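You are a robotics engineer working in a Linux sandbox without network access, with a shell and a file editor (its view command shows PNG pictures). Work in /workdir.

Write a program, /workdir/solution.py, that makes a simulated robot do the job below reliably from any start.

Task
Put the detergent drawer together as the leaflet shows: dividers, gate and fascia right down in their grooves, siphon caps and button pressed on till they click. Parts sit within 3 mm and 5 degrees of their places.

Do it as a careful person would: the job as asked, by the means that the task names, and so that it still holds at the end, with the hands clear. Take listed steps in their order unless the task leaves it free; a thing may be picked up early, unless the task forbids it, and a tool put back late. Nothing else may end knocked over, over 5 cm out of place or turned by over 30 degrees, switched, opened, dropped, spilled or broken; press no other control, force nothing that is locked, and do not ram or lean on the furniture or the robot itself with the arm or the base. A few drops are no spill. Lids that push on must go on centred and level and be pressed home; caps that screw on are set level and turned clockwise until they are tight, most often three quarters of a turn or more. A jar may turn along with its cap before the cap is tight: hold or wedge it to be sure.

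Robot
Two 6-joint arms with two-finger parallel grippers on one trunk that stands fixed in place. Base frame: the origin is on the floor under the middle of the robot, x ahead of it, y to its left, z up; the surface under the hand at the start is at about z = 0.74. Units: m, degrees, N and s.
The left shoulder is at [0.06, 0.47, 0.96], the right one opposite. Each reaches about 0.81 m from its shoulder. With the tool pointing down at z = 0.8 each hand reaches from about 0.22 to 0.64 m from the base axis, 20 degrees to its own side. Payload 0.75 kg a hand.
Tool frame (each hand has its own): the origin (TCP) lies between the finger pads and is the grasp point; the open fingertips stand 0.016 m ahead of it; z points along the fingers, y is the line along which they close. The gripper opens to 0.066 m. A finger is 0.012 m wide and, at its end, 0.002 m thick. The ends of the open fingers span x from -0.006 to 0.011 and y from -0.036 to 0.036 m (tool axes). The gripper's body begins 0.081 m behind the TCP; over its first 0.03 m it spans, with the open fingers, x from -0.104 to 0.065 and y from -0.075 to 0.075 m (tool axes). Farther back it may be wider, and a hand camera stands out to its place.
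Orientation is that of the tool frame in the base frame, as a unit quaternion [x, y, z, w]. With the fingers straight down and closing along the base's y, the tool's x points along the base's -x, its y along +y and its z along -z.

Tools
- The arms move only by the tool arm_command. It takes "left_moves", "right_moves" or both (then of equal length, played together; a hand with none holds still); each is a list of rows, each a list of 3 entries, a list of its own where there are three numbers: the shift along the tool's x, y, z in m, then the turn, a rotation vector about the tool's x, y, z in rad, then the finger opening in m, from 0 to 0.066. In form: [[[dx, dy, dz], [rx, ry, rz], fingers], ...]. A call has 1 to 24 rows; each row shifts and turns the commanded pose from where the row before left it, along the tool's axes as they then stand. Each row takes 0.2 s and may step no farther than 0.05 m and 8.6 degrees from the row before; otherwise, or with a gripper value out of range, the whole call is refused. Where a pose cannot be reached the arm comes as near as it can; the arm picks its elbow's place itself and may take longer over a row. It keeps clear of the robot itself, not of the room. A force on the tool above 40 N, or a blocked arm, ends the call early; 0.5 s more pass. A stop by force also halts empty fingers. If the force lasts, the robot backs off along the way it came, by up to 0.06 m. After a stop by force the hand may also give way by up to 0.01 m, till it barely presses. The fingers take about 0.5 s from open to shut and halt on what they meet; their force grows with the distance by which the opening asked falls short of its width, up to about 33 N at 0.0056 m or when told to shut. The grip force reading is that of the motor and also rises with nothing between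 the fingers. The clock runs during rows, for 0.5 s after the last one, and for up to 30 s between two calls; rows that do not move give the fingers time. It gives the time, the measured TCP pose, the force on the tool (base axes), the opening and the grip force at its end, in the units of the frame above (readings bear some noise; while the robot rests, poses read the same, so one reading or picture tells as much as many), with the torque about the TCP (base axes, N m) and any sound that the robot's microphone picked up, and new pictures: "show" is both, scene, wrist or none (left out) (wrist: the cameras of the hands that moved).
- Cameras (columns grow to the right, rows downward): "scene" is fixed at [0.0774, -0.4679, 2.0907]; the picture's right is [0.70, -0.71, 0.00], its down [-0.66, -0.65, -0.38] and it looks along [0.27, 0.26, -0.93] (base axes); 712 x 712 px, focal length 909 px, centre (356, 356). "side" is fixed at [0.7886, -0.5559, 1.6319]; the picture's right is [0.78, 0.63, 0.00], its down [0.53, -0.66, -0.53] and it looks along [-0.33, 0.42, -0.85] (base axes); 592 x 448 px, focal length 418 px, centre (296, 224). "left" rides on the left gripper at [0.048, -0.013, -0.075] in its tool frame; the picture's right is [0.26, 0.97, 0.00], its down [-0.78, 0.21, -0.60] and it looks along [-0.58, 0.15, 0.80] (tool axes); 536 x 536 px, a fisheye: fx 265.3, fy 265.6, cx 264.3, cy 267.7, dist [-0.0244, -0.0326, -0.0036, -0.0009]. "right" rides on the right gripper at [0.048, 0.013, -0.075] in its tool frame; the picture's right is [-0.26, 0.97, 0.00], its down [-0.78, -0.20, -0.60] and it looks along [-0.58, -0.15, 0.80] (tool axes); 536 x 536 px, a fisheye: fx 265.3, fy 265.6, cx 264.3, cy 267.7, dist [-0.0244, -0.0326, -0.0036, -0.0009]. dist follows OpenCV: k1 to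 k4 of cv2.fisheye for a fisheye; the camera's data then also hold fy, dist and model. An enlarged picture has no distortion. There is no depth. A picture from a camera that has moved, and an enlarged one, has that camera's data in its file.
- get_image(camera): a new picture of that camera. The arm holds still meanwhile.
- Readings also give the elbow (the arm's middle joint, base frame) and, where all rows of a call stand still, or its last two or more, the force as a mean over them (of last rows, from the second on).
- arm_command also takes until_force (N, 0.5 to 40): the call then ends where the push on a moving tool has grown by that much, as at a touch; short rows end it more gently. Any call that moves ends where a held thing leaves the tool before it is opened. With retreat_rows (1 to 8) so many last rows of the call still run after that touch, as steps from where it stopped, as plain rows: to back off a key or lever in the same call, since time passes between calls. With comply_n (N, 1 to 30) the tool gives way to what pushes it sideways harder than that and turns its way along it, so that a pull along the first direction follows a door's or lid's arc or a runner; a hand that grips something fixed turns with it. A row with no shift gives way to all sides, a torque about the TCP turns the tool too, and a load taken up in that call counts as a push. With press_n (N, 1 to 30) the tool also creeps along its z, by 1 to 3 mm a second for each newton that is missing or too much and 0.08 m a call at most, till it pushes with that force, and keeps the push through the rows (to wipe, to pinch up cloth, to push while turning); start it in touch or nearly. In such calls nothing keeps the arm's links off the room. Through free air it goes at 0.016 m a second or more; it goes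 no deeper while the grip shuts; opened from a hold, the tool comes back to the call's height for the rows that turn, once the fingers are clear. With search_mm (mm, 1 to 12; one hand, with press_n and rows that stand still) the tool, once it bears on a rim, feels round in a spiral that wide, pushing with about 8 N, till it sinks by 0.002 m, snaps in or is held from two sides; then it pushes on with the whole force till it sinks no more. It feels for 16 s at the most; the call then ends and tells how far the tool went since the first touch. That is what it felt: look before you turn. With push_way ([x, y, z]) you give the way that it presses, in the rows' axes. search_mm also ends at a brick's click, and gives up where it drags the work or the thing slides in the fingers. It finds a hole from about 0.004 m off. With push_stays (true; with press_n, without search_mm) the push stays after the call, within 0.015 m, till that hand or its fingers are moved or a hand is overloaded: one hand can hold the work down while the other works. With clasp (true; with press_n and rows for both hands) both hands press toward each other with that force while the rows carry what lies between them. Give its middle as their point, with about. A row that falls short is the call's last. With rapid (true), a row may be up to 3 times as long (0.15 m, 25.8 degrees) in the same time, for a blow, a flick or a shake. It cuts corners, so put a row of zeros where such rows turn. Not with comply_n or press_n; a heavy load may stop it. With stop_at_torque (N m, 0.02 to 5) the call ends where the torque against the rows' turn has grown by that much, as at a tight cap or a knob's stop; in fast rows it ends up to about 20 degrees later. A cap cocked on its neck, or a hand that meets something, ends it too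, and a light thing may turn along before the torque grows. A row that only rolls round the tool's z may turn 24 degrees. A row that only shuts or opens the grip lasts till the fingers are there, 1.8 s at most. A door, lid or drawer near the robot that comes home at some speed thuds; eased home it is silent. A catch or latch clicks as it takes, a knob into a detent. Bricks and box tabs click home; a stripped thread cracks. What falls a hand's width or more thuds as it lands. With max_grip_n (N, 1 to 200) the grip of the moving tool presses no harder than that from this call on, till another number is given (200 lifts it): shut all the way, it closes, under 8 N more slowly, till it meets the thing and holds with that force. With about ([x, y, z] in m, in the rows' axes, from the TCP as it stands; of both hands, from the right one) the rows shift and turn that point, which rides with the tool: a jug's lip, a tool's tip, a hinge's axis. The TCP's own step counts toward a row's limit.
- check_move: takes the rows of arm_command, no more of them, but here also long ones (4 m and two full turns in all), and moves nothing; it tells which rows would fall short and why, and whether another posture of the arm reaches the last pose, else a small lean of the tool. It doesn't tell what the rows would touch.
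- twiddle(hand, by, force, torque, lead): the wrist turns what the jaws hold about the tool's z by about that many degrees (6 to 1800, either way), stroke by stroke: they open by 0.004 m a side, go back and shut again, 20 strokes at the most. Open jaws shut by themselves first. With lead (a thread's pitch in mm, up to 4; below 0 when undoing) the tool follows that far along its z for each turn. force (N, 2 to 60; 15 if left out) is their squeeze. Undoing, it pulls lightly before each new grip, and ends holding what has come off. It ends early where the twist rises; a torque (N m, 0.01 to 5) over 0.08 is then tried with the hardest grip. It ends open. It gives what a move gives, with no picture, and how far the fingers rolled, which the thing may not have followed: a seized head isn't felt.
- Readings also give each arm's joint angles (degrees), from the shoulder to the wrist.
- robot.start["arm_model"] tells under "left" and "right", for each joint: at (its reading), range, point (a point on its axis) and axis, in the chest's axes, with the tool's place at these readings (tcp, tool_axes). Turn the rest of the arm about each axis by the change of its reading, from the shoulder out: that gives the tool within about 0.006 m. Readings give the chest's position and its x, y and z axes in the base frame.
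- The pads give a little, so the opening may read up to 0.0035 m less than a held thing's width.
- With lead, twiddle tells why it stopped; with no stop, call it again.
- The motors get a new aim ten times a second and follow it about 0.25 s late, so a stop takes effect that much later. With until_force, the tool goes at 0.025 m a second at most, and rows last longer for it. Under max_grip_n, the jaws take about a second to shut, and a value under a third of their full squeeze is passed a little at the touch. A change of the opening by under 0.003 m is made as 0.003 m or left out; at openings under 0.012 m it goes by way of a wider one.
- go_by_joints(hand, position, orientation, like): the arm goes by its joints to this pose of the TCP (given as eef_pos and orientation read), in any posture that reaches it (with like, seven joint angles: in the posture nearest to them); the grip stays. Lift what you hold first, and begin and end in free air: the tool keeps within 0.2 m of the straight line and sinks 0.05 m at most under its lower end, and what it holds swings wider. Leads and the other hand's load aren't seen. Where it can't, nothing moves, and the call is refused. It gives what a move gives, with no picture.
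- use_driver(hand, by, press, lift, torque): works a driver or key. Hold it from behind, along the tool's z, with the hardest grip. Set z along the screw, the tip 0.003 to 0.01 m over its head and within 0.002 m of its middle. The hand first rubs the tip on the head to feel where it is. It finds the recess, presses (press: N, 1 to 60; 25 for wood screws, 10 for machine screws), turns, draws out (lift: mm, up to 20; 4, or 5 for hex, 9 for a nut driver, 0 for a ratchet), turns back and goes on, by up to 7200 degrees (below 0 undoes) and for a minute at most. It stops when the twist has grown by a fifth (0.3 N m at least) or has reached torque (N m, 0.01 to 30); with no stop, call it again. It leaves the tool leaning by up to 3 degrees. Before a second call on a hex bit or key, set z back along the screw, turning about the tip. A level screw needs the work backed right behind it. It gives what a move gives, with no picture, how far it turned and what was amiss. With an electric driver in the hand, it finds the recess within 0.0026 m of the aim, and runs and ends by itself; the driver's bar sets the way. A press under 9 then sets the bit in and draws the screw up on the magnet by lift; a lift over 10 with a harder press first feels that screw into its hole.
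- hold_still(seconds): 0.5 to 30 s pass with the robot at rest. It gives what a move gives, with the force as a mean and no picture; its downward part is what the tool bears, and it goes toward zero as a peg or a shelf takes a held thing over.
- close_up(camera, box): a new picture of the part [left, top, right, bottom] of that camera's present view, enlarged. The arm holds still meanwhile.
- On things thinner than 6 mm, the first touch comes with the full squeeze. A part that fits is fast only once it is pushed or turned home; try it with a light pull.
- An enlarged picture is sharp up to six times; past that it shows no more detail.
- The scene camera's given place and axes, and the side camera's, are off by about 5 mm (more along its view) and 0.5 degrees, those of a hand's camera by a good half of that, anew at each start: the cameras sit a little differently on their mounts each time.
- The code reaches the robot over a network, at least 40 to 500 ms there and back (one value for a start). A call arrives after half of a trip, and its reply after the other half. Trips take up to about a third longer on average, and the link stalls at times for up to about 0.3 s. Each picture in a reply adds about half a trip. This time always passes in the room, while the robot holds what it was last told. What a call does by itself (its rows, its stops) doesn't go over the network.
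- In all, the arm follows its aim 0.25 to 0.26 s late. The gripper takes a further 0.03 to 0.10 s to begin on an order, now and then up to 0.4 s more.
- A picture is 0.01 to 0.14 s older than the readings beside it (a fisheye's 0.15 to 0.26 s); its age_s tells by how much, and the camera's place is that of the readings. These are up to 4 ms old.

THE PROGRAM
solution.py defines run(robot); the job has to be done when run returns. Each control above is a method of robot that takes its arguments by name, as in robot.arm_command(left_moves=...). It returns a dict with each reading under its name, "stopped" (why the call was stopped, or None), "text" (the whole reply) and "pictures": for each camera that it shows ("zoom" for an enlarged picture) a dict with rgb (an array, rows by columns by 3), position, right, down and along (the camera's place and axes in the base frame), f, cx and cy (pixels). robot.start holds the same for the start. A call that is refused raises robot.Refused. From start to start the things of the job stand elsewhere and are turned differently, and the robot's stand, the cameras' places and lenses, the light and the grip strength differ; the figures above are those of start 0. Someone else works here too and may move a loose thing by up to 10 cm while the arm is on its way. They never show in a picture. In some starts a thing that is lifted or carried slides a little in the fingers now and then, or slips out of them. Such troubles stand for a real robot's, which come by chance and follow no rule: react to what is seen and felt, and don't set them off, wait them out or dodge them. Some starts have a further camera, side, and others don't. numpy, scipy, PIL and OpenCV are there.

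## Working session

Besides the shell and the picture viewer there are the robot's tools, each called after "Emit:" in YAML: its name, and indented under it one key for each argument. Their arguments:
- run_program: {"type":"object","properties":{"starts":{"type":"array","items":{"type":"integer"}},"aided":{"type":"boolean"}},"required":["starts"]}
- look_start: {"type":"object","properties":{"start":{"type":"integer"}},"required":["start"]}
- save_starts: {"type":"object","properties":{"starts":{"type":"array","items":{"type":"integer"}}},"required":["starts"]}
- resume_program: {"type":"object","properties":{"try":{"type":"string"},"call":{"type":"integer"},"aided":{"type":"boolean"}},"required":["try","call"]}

Start 0 reads:
time: 0.0
left_eef_pos: [0.2739, 0.092, 1.0532]
left_orientation: [0.002, 1.0, 0.007, -0.004]
left_wrist_force: [0.0, 0.2, -0.4]
left_wrist_torque: [-0.02, 0.0, -0.02]
left_width: 0.066
left_grip_force: 0.0
left_joint angles: [60.5, 15.7, 0.0, 70.4, 0.0, 94.9, 60.2]
left_elbow: [0.128, 0.3498, 1.2329]
right_eef_pos: [0.3739, -0.1855, 1.0117]
right_orientation: [-0.002, 1.0, -0.005, -0.005]
right_wrist_force: [0.7, 0.2, -0.1]
right_wrist_torque: [-0.01, -0.03, 0.03]
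right_width: 0.066
right_grip_force: 0.1
right_joint angles: [42.2, 13.4, 0.0, 81.6, 0.0, 85.8, 42.0]
right_elbow: [0.155, -0.3841, 1.238]
chest position: [-0.0001, -0.0001, 0.96]
chest axes: [[1.0, 0.0, 0.0], [0.0, 1.0, 0.0], [0.0, 0.0, 1.0]]
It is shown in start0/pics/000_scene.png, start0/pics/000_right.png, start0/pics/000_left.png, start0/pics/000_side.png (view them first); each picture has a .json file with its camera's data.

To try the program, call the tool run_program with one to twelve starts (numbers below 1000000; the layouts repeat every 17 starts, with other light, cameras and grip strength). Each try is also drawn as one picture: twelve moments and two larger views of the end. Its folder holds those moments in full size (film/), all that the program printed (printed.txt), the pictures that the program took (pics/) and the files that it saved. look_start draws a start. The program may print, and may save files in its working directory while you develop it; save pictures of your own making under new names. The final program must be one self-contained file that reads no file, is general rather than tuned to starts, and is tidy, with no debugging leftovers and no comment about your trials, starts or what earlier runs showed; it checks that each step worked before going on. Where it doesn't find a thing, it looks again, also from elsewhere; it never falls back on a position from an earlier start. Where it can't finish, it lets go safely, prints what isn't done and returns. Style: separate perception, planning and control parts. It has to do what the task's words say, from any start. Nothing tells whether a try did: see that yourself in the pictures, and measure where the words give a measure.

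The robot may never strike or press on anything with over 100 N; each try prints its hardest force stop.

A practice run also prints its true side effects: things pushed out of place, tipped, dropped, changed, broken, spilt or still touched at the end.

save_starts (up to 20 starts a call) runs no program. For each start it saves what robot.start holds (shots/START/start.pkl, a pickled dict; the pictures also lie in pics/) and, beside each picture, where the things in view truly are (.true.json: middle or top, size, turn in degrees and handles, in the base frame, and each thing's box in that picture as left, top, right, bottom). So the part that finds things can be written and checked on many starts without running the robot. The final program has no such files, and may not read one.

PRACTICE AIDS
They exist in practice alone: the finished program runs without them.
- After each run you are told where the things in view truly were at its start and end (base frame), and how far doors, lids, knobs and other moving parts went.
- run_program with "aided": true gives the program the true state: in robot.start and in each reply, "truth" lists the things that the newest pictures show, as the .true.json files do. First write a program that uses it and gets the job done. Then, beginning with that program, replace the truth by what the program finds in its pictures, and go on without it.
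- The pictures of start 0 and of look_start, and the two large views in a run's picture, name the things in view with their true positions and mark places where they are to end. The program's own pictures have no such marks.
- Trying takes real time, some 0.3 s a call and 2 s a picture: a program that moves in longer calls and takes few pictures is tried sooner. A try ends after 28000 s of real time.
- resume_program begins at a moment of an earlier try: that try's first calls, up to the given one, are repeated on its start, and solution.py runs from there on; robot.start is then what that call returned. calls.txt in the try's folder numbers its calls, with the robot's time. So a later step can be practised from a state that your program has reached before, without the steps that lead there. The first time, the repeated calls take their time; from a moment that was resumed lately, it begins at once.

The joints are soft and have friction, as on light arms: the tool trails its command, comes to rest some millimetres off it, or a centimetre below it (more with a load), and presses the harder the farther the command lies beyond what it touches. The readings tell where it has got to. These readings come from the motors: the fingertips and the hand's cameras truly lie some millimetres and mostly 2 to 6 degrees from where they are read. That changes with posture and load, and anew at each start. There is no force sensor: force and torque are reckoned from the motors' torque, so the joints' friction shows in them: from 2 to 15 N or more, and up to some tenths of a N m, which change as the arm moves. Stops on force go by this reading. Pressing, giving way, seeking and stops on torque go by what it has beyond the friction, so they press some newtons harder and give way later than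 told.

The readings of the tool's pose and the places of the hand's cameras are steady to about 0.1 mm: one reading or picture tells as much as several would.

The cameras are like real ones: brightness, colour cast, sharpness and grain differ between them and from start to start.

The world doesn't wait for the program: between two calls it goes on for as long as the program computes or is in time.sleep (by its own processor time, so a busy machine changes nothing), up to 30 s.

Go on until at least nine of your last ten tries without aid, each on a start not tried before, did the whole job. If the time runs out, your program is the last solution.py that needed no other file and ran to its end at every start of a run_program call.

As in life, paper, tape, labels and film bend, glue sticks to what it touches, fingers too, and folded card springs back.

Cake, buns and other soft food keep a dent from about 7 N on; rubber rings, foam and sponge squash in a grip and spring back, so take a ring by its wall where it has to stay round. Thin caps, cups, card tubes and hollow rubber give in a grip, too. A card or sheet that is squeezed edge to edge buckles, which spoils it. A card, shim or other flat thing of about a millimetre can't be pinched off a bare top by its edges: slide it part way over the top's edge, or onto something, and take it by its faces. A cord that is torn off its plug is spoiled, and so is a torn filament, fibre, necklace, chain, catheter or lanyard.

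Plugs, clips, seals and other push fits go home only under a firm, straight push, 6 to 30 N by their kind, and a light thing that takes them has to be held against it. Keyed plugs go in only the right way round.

```bash
cd /workdir; ls -laR . | head -50; cat start0/pics/*.json; nproc; free -g; python3 -V; pip list 2>/dev/null
```

```text
.:
total 16
drwxr-xr-x  4 agent agent 4096 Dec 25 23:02 .
drwxr-xr-x 22 root  root  4096 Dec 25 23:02 ..
drwxr-xr-x  2 agent agent 4096 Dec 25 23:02 pics
drwxr-xr-x  3 agent agent 4096 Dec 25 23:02 start0

./pics:
total 8
drwxr-xr-x 2 agent agent 4096 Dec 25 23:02 .
drwxr-xr-x 4 agent agent 4096 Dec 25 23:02 ..

./start0:
total 12
drwxr-xr-x 3 agent agent 4096 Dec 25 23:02 .
drwxr-xr-x 4 agent agent 4096 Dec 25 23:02 ..
drwxr-xr-x 2 agent agent 4096 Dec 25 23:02 pics

./start0/pics:
total 1876
drwxr-xr-x 2 agent agent   4096 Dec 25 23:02 .
drwxr-xr-x 3 agent agent   4096 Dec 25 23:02 ..
-rw-r--r-- 1 agent agent    277 Jan  1  1970 000_left.json
-rw-r--r-- 1 agent agent 427484 Jan  1  1970 000_left.png
-rw-r--r-- 1 agent agent    276 Jan  1  1970 000_right.json
-rw-r--r-- 1 agent agent 351997 Jan  1  1970 000_right.png
-rw-r--r-- 1 agent agent    197 Jan  1  1970 000_scene.json
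-rw-r--r-- 1 agent agent 701588 Jan  1  1970 000_scene.png
-rw-r--r-- 1 agent agent    198 Jan  1  1970 000_side.json
-rw-r--r-- 1 agent agent 408938 Jan  1  1970 000_side.png
{"position": [0.2263, 0.0792, 1.1285], "right": [-0.2519, 0.9676, 0.0157], "down": [0.7814, 0.1939, 0.5932], "along": [0.5709, 0.1617, -0.8049], "f": 265.3, "cx": 264.3, "cy": 267.7, "fy": 265.6, "dist": [-0.0244, -0.0326, -0.0036, -0.0009], "model": "fisheye", "age_s": 0.254}{"position": [0.326, -0.1723, 1.0859], "right": [0.2529, 0.9674, -0.0134], "down": [0.7824, -0.1963, 0.5911], "along": [0.5691, -0.16, -0.8065], "f": 265.3, "cx": 264.3, "cy": 267.7, "fy": 265.6, "dist": [-0.0244, -0.0326, -0.0036, -0.0009], "model": "fisheye", "age_s": 0.22}{"position": [0.0774, -0.4679, 2.0907], "right": [0.7021, -0.7121, 0.0], "down": [-0.6601, -0.6508, -0.375], "along": [0.2671, 0.2633, -0.927], "f": 908.7, "cx": 356.0, "cy": 356.0, "age_s": 0.077}{"position": [0.7886, -0.5559, 1.6319], "right": [0.7801, 0.6256, 0.0], "down": [0.5291, -0.6598, -0.5336], "along": [-0.3338, 0.4163, -0.8457], "f": 417.8, "cx": 296.0, "cy": 224.0, "age_s": 0.088}2
               total        used        free      shared  buff/cache   available
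Mem:               3           0           3           0           0           3
Swap:              0           0           0
Python 3.13.15
```

View /workdir/start0/pics/000_scene.png

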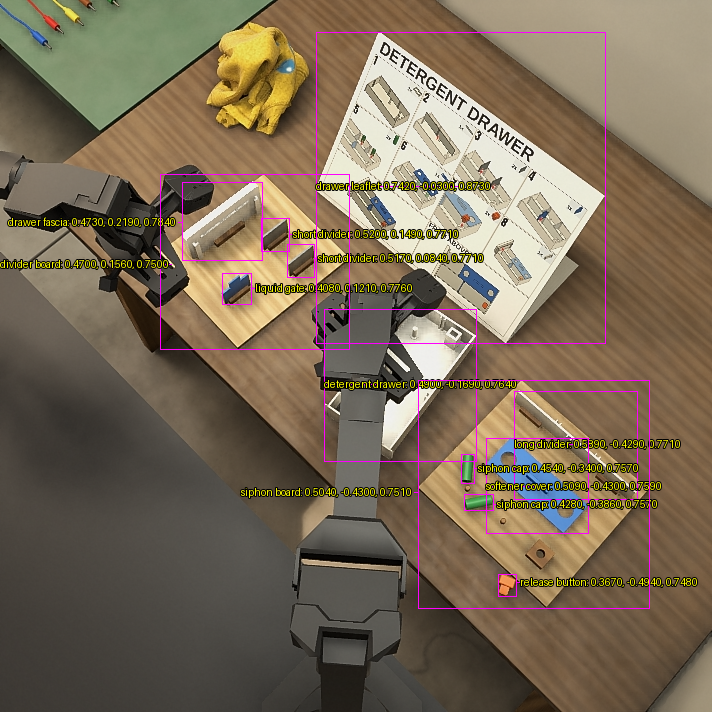

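View /workdir/start0/pics/000_right.png

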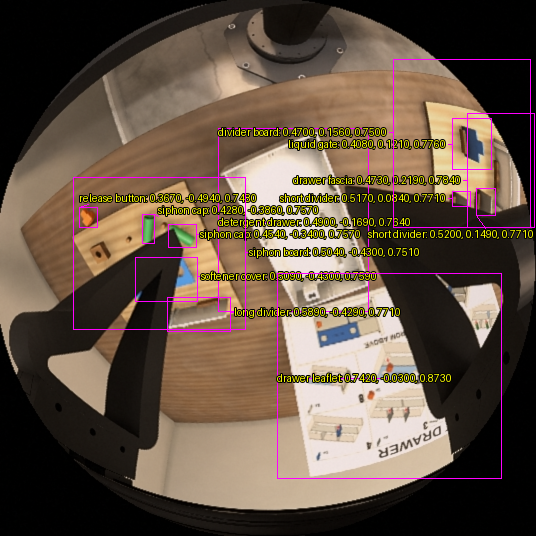

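View /workdir/start0/pics/000_left.png

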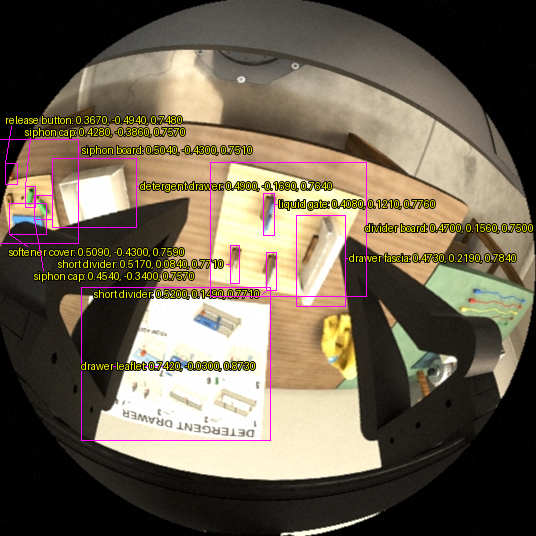

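View /workdir/start0/pics/000_side.png

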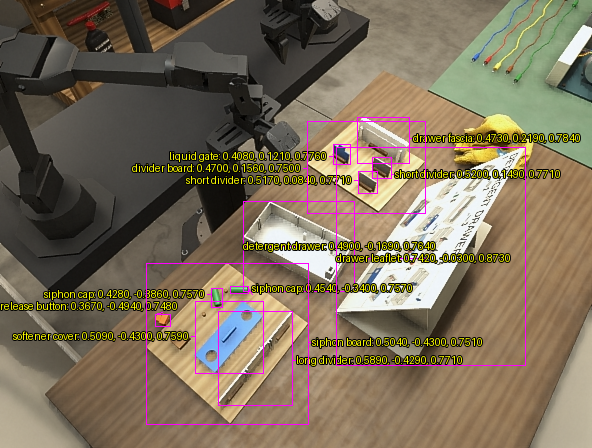

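Emit:
save_starts:
  starts: [0,1,2,3,4,5,6,7,8,9,10,11,12,13,14,15,16]

```text
shots/0: start.pkl, pics/000_scene.true.json, pics/000_right.true.json, pics/000_left.true.json, pics/000_side.true.json
shots/1: start.pkl, pics/000_scene.true.json, pics/000_right.true.json, pics/000_left.true.json, pics/000_side.true.json
shots/2: start.pkl, pics/000_scene.true.json, pics/000_right.true.json, pics/000_left.true.json, pics/000_side.true.json
shots/3: start.pkl, pics/000_scene.true.json, pics/000_right.true.json, pics/000_left.true.json, pics/000_side.true.json
shots/4: start.pkl, pics/000_scene.true.json, pics/000_right.true.json, pics/000_left.true.json, pics/000_side.true.json
shots/5: start.pkl, pics/000_scene.true.json, pics/000_right.true.json, pics/000_left.true.json, pics/000_side.true.json
shots/6: start.pkl, pics/000_scene.true.json, pics/000_right.true.json, pics/000_left.true.json, pics/000_side.true.json
shots/7: start.pkl, pics/000_scene.true.json, pics/000_right.true.json, pics/000_left.true.json, pics/000_side.true.json
shots/8: start.pkl, pics/000_scene.true.json, pics/000_right.true.json, pics/000_left.true.json, pics/000_side.true.json
shots/9: start.pkl, pics/000_scene.true.json, pics/000_right.true.json, pics/000_left.true.json, pics/000_side.true.json
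shots/10: start.pkl, pics/000_scene.true.json, pics/000_right.true.json, pics/000_left.true.json, pics/000_side.true.json
shots/11: start.pkl, pics/000_scene.true.json, pics/000_right.true.json, pics/000_left.true.json, pics/000_side.true.json
shots/12: start.pkl, pics/000_scene.true.json, pics/000_right.true.json, pics/000_left.true.json, pics/000_side.true.json
shots/13: start.pkl, pics/000_scene.true.json, pics/000_right.true.json, pics/000_left.true.json, pics/000_side.true.json
shots/14: start.pkl, pics/000_scene.true.json, pics/000_right.true.json, pics/000_left.true.json, pics/000_side.true.json
shots/15: start.pkl, pics/000_scene.true.json, pics/000_right.true.json, pics/000_left.true.json, pics/000_side.true.json
shots/16: start.pkl, pics/000_scene.true.json, pics/000_right.true.json, pics/000_left.true.json, pics/000_side.true.json
```

```bash
cd /workdir; ls -R shots | head -40; cat shots/0/pics/*scene*.true.json; python3 -c "
import numpy, scipy, cv2, PIL; print(numpy.__version__, scipy.__version__, cv2.__version__, PIL.__version__)"; which gcc g++ cc; python3 -c "import matplotlib"
```

```text
shots:
0
1
10
11
12
13
14
15
16
2
3
4
5
6
7
8
9

shots/0:
pics
start.pkl

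shots/0/pics:
000_left.json
000_left.png
000_left.true.json
000_right.json
000_right.png
000_right.true.json
000_scene.json
000_scene.png
000_scene.true.json
000_side.json
000_side.png
000_side.true.json

shots/1:
pics
start.pkl
{"time_s": 0.0, "things": [{"name": "detergent drawer", "centre": [0.49, -0.169, 0.764], "size": [0.23, 0.126, 0.048], "yaw": 8.0, "tilt": 0, "foot_top_z": [0.74, 0.788], "box": [324, 309, 476, 461]}, {"name": "long divider", "centre": [0.589, -0.429, 0.771], "size": [0.223, 0.011, 0.044], "yaw": -89.0, "tilt": 0, "foot_top_z": [0.749, 0.793], "box": [514, 391, 637, 499]}, {"name": "short divider", "centre": [0.52, 0.149, 0.771], "size": [0.003, 0.053, 0.044], "yaw": -93.0, "tilt": 0, "foot_top_z": [0.749, 0.793], "box": [261, 218, 289, 251]}, {"name": "short divider", "centre": [0.517, 0.084, 0.771], "size": [0.003, 0.053, 0.044], "yaw": -93.0, "tilt": 0, "foot_top_z": [0.749, 0.793], "box": [287, 244, 314, 277]}, {"name": "liquid gate", "centre": [0.408, 0.121, 0.776], "size": [0.003, 0.053, 0.054], "yaw": -93.0, "tilt": 0, "foot_top_z": [0.749, 0.803], "box": [222, 273, 251, 304]}, {"name": "softener cover", "centre": [0.509, -0.43, 0.759], "size": [0.15, 0.058, 0.021], "yaw": -89.0, "tilt": 0, "foot_top_z": [0.749, 0.77], "box": [486, 438, 588, 533]}, {"name": "drawer fascia", "centre": [0.473, 0.219, 0.784], "size": [0.019, 0.15, 0.07], "yaw": -93.0, "tilt": 0, "foot_top_z": [0.749, 0.819], "box": [182, 182, 262, 260]}, {"name": "siphon cap", "centre": [0.454, -0.34, 0.757], "size": [0.016, 0.016, 0.04], "yaw": 35.0, "tilt": 90, "foot_top_z": [0.749, 0.765], "box": [461, 454, 474, 483]}, {"name": "siphon cap", "centre": [0.428, -0.386, 0.757], "size": [0.016, 0.016, 0.04], "yaw": -33.0, "tilt": 90, "foot_top_z": [0.749, 0.765], "box": [464,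 494, 493, 510]}, {"name": "release button", "centre": [0.367, -0.494, 0.748], "size": [0.016, 0.022, 0.026], "yaw": -157.0, "tilt": 90, "foot_top_z": [0.74, 0.756], "box": [498, 574, 516, 596]}, {"name": "divider board", "centre": [0.47, 0.156, 0.75], "size": [0.22, 0.24, 0.02], "yaw": -93.0, "tilt": 0, "foot_top_z": [0.74, 0.76], "box": [160, 174, 349, 349]}, {"name": "siphon board", "centre": [0.504, -0.43, 0.751], "size": [0.25, 0.24, 0.022], "yaw": -89.0, "tilt": 0, "foot_top_z": [0.74, 0.762], "box": [418, 380, 649, 608]}, {"name": "drawer leaflet", "centre": [0.742, -0.03, 0.873], "size": [0.42, 0.193, 0.265], "yaw": -88.0, "tilt": 0, "foot_top_z": [0.74, 1.005], "box": [316, 32, 605, 343]}]}2.3.5 1.16.1 4.12.0 12.3.0which: no gcc in (/usr/local/sbin:/usr/local/bin:/usr/sbin:/usr/bin:/sbin:/bin)
which: no g++ in (/usr/local/sbin:/usr/local/bin:/usr/sbin:/usr/bin:/sbin:/bin)
which: no cc in (/usr/local/sbin:/usr/local/bin:/usr/sbin:/usr/bin:/sbin:/bin)
Traceback (most recent call last):
  File "<string>", line 1, in <module>
    import matplotlib
ModuleNotFoundError: No module named 'matplotlib'
```

```bash
cd /workdir; mkdir -p tools view; cat > tools/mont.py <<'E'
import sys, cv2, numpy as np
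def mont(ims, cols, out, size=None):
    ims=[cv2.imread(i) if isinstance(i,str) else i for i in ims]
    if size: ims=[cv2.resize(i,(size,int(size*i.shape[0]/i.shape[1])),interpolation=cv2.INTER_AREA) for i in ims]
    h=max(i.shape[0] for i in ims); w=max(i.shape[1] for i in ims)
    rows=(len(ims)+cols-1)//cols
    M=np.zeros((rows*h,cols*w,3),np.uint8)
    for k,i in enumerate(ims):
        M[k//cols*h:k//cols*h+i.shape[0],k%cols*w:k%cols*w+i.shape[1]]=i
    cv2.imwrite(out,M)
if __name__=='__main__':
    mont(sys.argv[4:],int(sys.argv[2]),sys.argv[1],int(sys.argv[3]) or None)
E
python3 tools/mont.py view/a.png 3 600 shots/{0,1,2,3,4,5,6,7,8}/pics/000_scene.png
python3 tools/mont.py view/b.png 3 600 shots/{9,10,11,12,13,14,15,16}/pics/000_scene.png
python3 - <<'E'
import pickle,json
for s in range(17):
    d=pickle.load(open(f'shots/{s}/start.pkl','rb'))
    if s==0:
        for k,v in d.items():
            if k!='pictures': print(k,v)
        print({k:list(v.keys()) for k,v in d['pictures'].items()})
    print(s, list(d['pictures']), d['left_eef_pos'], d['right_eef_pos'], d['chest position'], d['pictures']['scene']['position'], d['pictures']['scene']['f'],d['pictures']['scene']['rgb'].shape)
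E
```

```text
stopped None
text time: 0.0
left_eef_pos: [0.2739, 0.092, 1.0532]
left_orientation: [0.002, 1.0, 0.007, -0.004]
left_wrist_force: [0.0, 0.2, -0.4]
left_wrist_torque: [-0.02, 0.0, -0.02]
left_width: 0.066
left_grip_force: 0.0
left_joint angles: [60.5, 15.7, 0.0, 70.4, 0.0, 94.9, 60.2]
left_elbow: [0.128, 0.3498, 1.2329]
right_eef_pos: [0.3739, -0.1855, 1.0117]
right_orientation: [-0.002, 1.0, -0.005, -0.005]
right_wrist_force: [0.7, 0.2, -0.1]
right_wrist_torque: [-0.01, -0.03, 0.03]
right_width: 0.066
right_grip_force: 0.1
right_joint angles: [42.2, 13.4, 0.0, 81.6, 0.0, 85.8, 42.0]
right_elbow: [0.155, -0.3841, 1.238]
chest position: [-0.0001, -0.0001, 0.96]
chest axes: [[1.0, 0.0, 0.0], [0.0, 1.0, 0.0], [0.0, 0.0, 1.0]]
time 0.0
left_eef_pos [0.2739, 0.092, 1.0532]
left_orientation [0.002, 1.0, 0.007, -0.004]
left_wrist_force [0.0, 0.2, -0.4]
left_wrist_torque [-0.02, 0.0, -0.02]
left_width 0.066
left_grip_force 0.0
left_joint angles [60.5, 15.7, 0.0, 70.4, 0.0, 94.9, 60.2]
left_elbow [0.128, 0.3498, 1.2329]
right_eef_pos [0.3739, -0.1855, 1.0117]
right_orientation [-0.002, 1.0, -0.005, -0.005]
right_wrist_force [0.7, 0.2, -0.1]
right_wrist_torque [-0.01, -0.03, 0.03]
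right_width 0.066
right_grip_force 0.1
right_joint angles [42.2, 13.4, 0.0, 81.6, 0.0, 85.8, 42.0]
right_elbow [0.155, -0.3841, 1.238]
chest position [-0.0001, -0.0001, 0.96]
chest axes [[1.0, 0.0, 0.0], [0.0, 1.0, 0.0], [0.0, 0.0, 1.0]]
arm_model {'left': {'at': [60.46, 15.69, 0.0, 70.43, 0.04, 94.86, 60.25], 'range': [[-175.0, 175.0], [-104.0, 70.0], [0.0, 0.0], [2.0, 178.0], [-175.0, 175.0], [-105.0, 126.0], [-175.0, 175.0]], 'point': [[0.06, 0.47, -0.048], [0.06, 0.47, 0.0], [0.06, 0.47, 0.0], [0.1283, 0.3495, 0.2727], [0.2266, 0.1759, 0.2863], [0.2758, 0.0891, 0.293], [0.2749, 0.0906, 0.1883]], 'axis': [[0.0, 0.0, -1.0], [0.87, 0.493, 0.0], [0.0, 0.0, 0.0], [0.87, 0.493, 0.0], [-0.4919, 0.868, -0.0677], [0.87, 0.493, -0.0007], [0.009, -0.0145, 0.9999]], 'slides': [False, False, False, False, False, False, False], 'tcp': [0.2741, 0.092, 0.0933], 'tool_axes': [[-1.0, 0.0029, 0.0082], [0.003, 0.9999, 0.0145], [-0.0082, 0.0145, -0.9999]]}, 'right': {'at': [42.23, 13.45, 0.0, 81.6, -0.02, 85.84, 41.96], 'range': [[-175.0, 175.0], [-104.0, 70.0], [0.0, 0.0], [2.0, 178.0], [-175.0, 175.0], [-105.0, 126.0], [-175.0, 175.0]], 'point': [[0.06, -0.47, -0.0481], [0.06, -0.47, 0.0], [0.06, -0.47, 0.0], [0.1546, -0.3842, 0.2779], [0.3021, -0.2503, 0.2603], [0.3758, -0.1833, 0.2515], [0.3747, -0.1845, 0.1468]], 'axis': [[0.0, 0.0, 1.0], [-0.6721, 0.7405, 0.0], [0.0, 0.0, 0.0], [-0.6721, 0.7405, 0.0], [0.7376, 0.6695, -0.088], [-0.6721, 0.7404, -0.0004], [-0.0112, -0.0107, -0.9999]], 'slides': [False, False, False, False, False, False, False], 'tcp': [0.3737, -0.1855, 0.0518], 'tool_axes': [[-0.9999, -0.0039, 0.0105], [-0.004, 0.9999, -0.0107], [-0.0104, -0.0107, -0.9999]]}}
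{'scene': ['position', 'right', 'down', 'along', 'f', 'cx', 'cy', 'age_s', 'rgb'], 'right': ['position', 'right', 'down', 'along', 'f', 'cx', 'cy', 'fy', 'dist', 'model', 'age_s', 'rgb'], 'left': ['position', 'right', 'down', 'along', 'f', 'cx', 'cy', 'fy', 'dist', 'model', 'age_s', 'rgb'], 'side': ['position', 'right', 'down', 'along', 'f', 'cx', 'cy', 'age_s', 'rgb']}
0 ['scene', 'right', 'left', 'side'] [0.2739, 0.092, 1.0532] [0.3739, -0.1855, 1.0117] [-0.0001, -0.0001, 0.96] [ 0.0774 -0.4679  2.0907] 908.7 (712, 712, 3)
1 ['scene', 'right', 'left', 'side'] [0.3111, 0.1685, 1.0679] [0.3263, -0.1341, 1.0159] [0.0, -0.0001, 0.9601] [ 0.5304 -0.1352  1.8021] 583.3 (712, 712, 3)
2 ['scene', 'right', 'left', 'side'] [0.2771, 0.0806, 1.0485] [0.3153, -0.1582, 1.0801] [-0.0002, -0.0, 0.96] [ 0.0748 -0.3717  2.1237] 884.0 (712, 712, 3)
3 ['scene', 'right', 'left', 'side'] [0.3437, 0.0775, 0.9893] [0.3838, -0.1622, 0.9597] [0.0001, -0.0, 0.9598] [ 0.5905 -0.0049  1.8204] 618.0 (712, 712, 3)
4 ['scene', 'right', 'left', 'side'] [0.3129, 0.1643, 1.0714] [0.2742, -0.0902, 1.0657] [-0.0, -0.0001, 0.9601] [ 0.4917 -0.1201  1.8325] 655.7 (712, 712, 3)
5 ['scene', 'right', 'left', 'side'] [0.3222, 0.1451, 1.0067] [0.3701, -0.1926, 0.9816] [0.0, -0.0, 0.9602] [ 0.1414 -0.1553  2.1642] 913.6 (712, 712, 3)
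6 ['scene', 'right', 'left', 'side'] [0.3766, 0.1797, 0.9858] [0.3256, -0.1354, 0.9963] [0.0001, -0.0, 0.96] [ 0.1584 -0.1775  1.7511] 641.6 (712, 712, 3)
7 ['scene', 'right', 'left', 'side'] [0.3588, 0.2146, 1.0565] [0.3462, -0.0622, 0.9582] [-0.0001, -0.0, 0.96] [ 0.2096 -0.4019  2.0795] 978.1 (712, 712, 3)
8 ['scene', 'right', 'left', 'side'] [0.4138, 0.2435, 1.011] [0.2823, -0.0571, 1.0711] [-0.0001, -0.0001, 0.9599] [-0.1234  0.0067  2.0754] 956.9 (712, 712, 3)
9 ['scene', 'right', 'left', 'side'] [0.3092, 0.1716, 1.0617] [0.3369, -0.1028, 1.0296] [-0.0, 0.0, 0.9599] [0.681  0.0727 1.7754] 652.3 (712, 712, 3)
10 ['scene', 'right', 'left', 'side'] [0.4061, 0.2546, 1.0405] [0.3406, -0.0878, 0.9946] [0.0, 0.0002, 0.9601] [ 0.3212 -0.144   1.7935] 731.4 (712, 712, 3)
11 ['scene', 'right', 'left', 'side'] [0.3534, 0.2236, 1.0746] [0.3294, -0.1255, 1.0481] [-0.0001, 0.0, 0.96] [ 0.252  -0.1124  1.8194] 627.7 (712, 712, 3)
12 ['scene', 'right', 'left', 'side'] [0.3855, 0.2216, 1.0133] [0.2761, -0.0824, 1.0563] [-0.0001, 0.0001, 0.9601] [ 0.0183 -0.3908  2.0936] 901.4 (712, 712, 3)
13 ['scene', 'right', 'left', 'side'] [0.3707, 0.1918, 0.9969] [0.3457, -0.0682, 1.0113] [-0.0, -0.0001, 0.9601] [ 0.1426 -0.2991  1.7508] 701.3 (712, 712, 3)
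14 ['scene', 'right', 'left', 'side'] [0.326, 0.136, 1.0166] [0.4021, -0.2494, 0.9906] [0.0, 0.0001, 0.96] [ 0.1058 -0.3426  2.1537] 892.6 (712, 712, 3)
15 ['scene', 'right', 'left', 'side'] [0.2777, 0.0789, 1.0744] [0.3649, -0.2025, 1.033] [0.0001, 0.0002, 0.96] [ 0.5201 -0.16    1.8347] 668.5 (712, 712, 3)
16 ['scene', 'right', 'left', 'side'] [0.3399, 0.0928, 0.9853] [0.399, -0.1964, 0.982] [-0.0, -0.0, 0.9601] [ 0.4256 -0.4847  1.7448] 612.0 (712, 712, 3)
```

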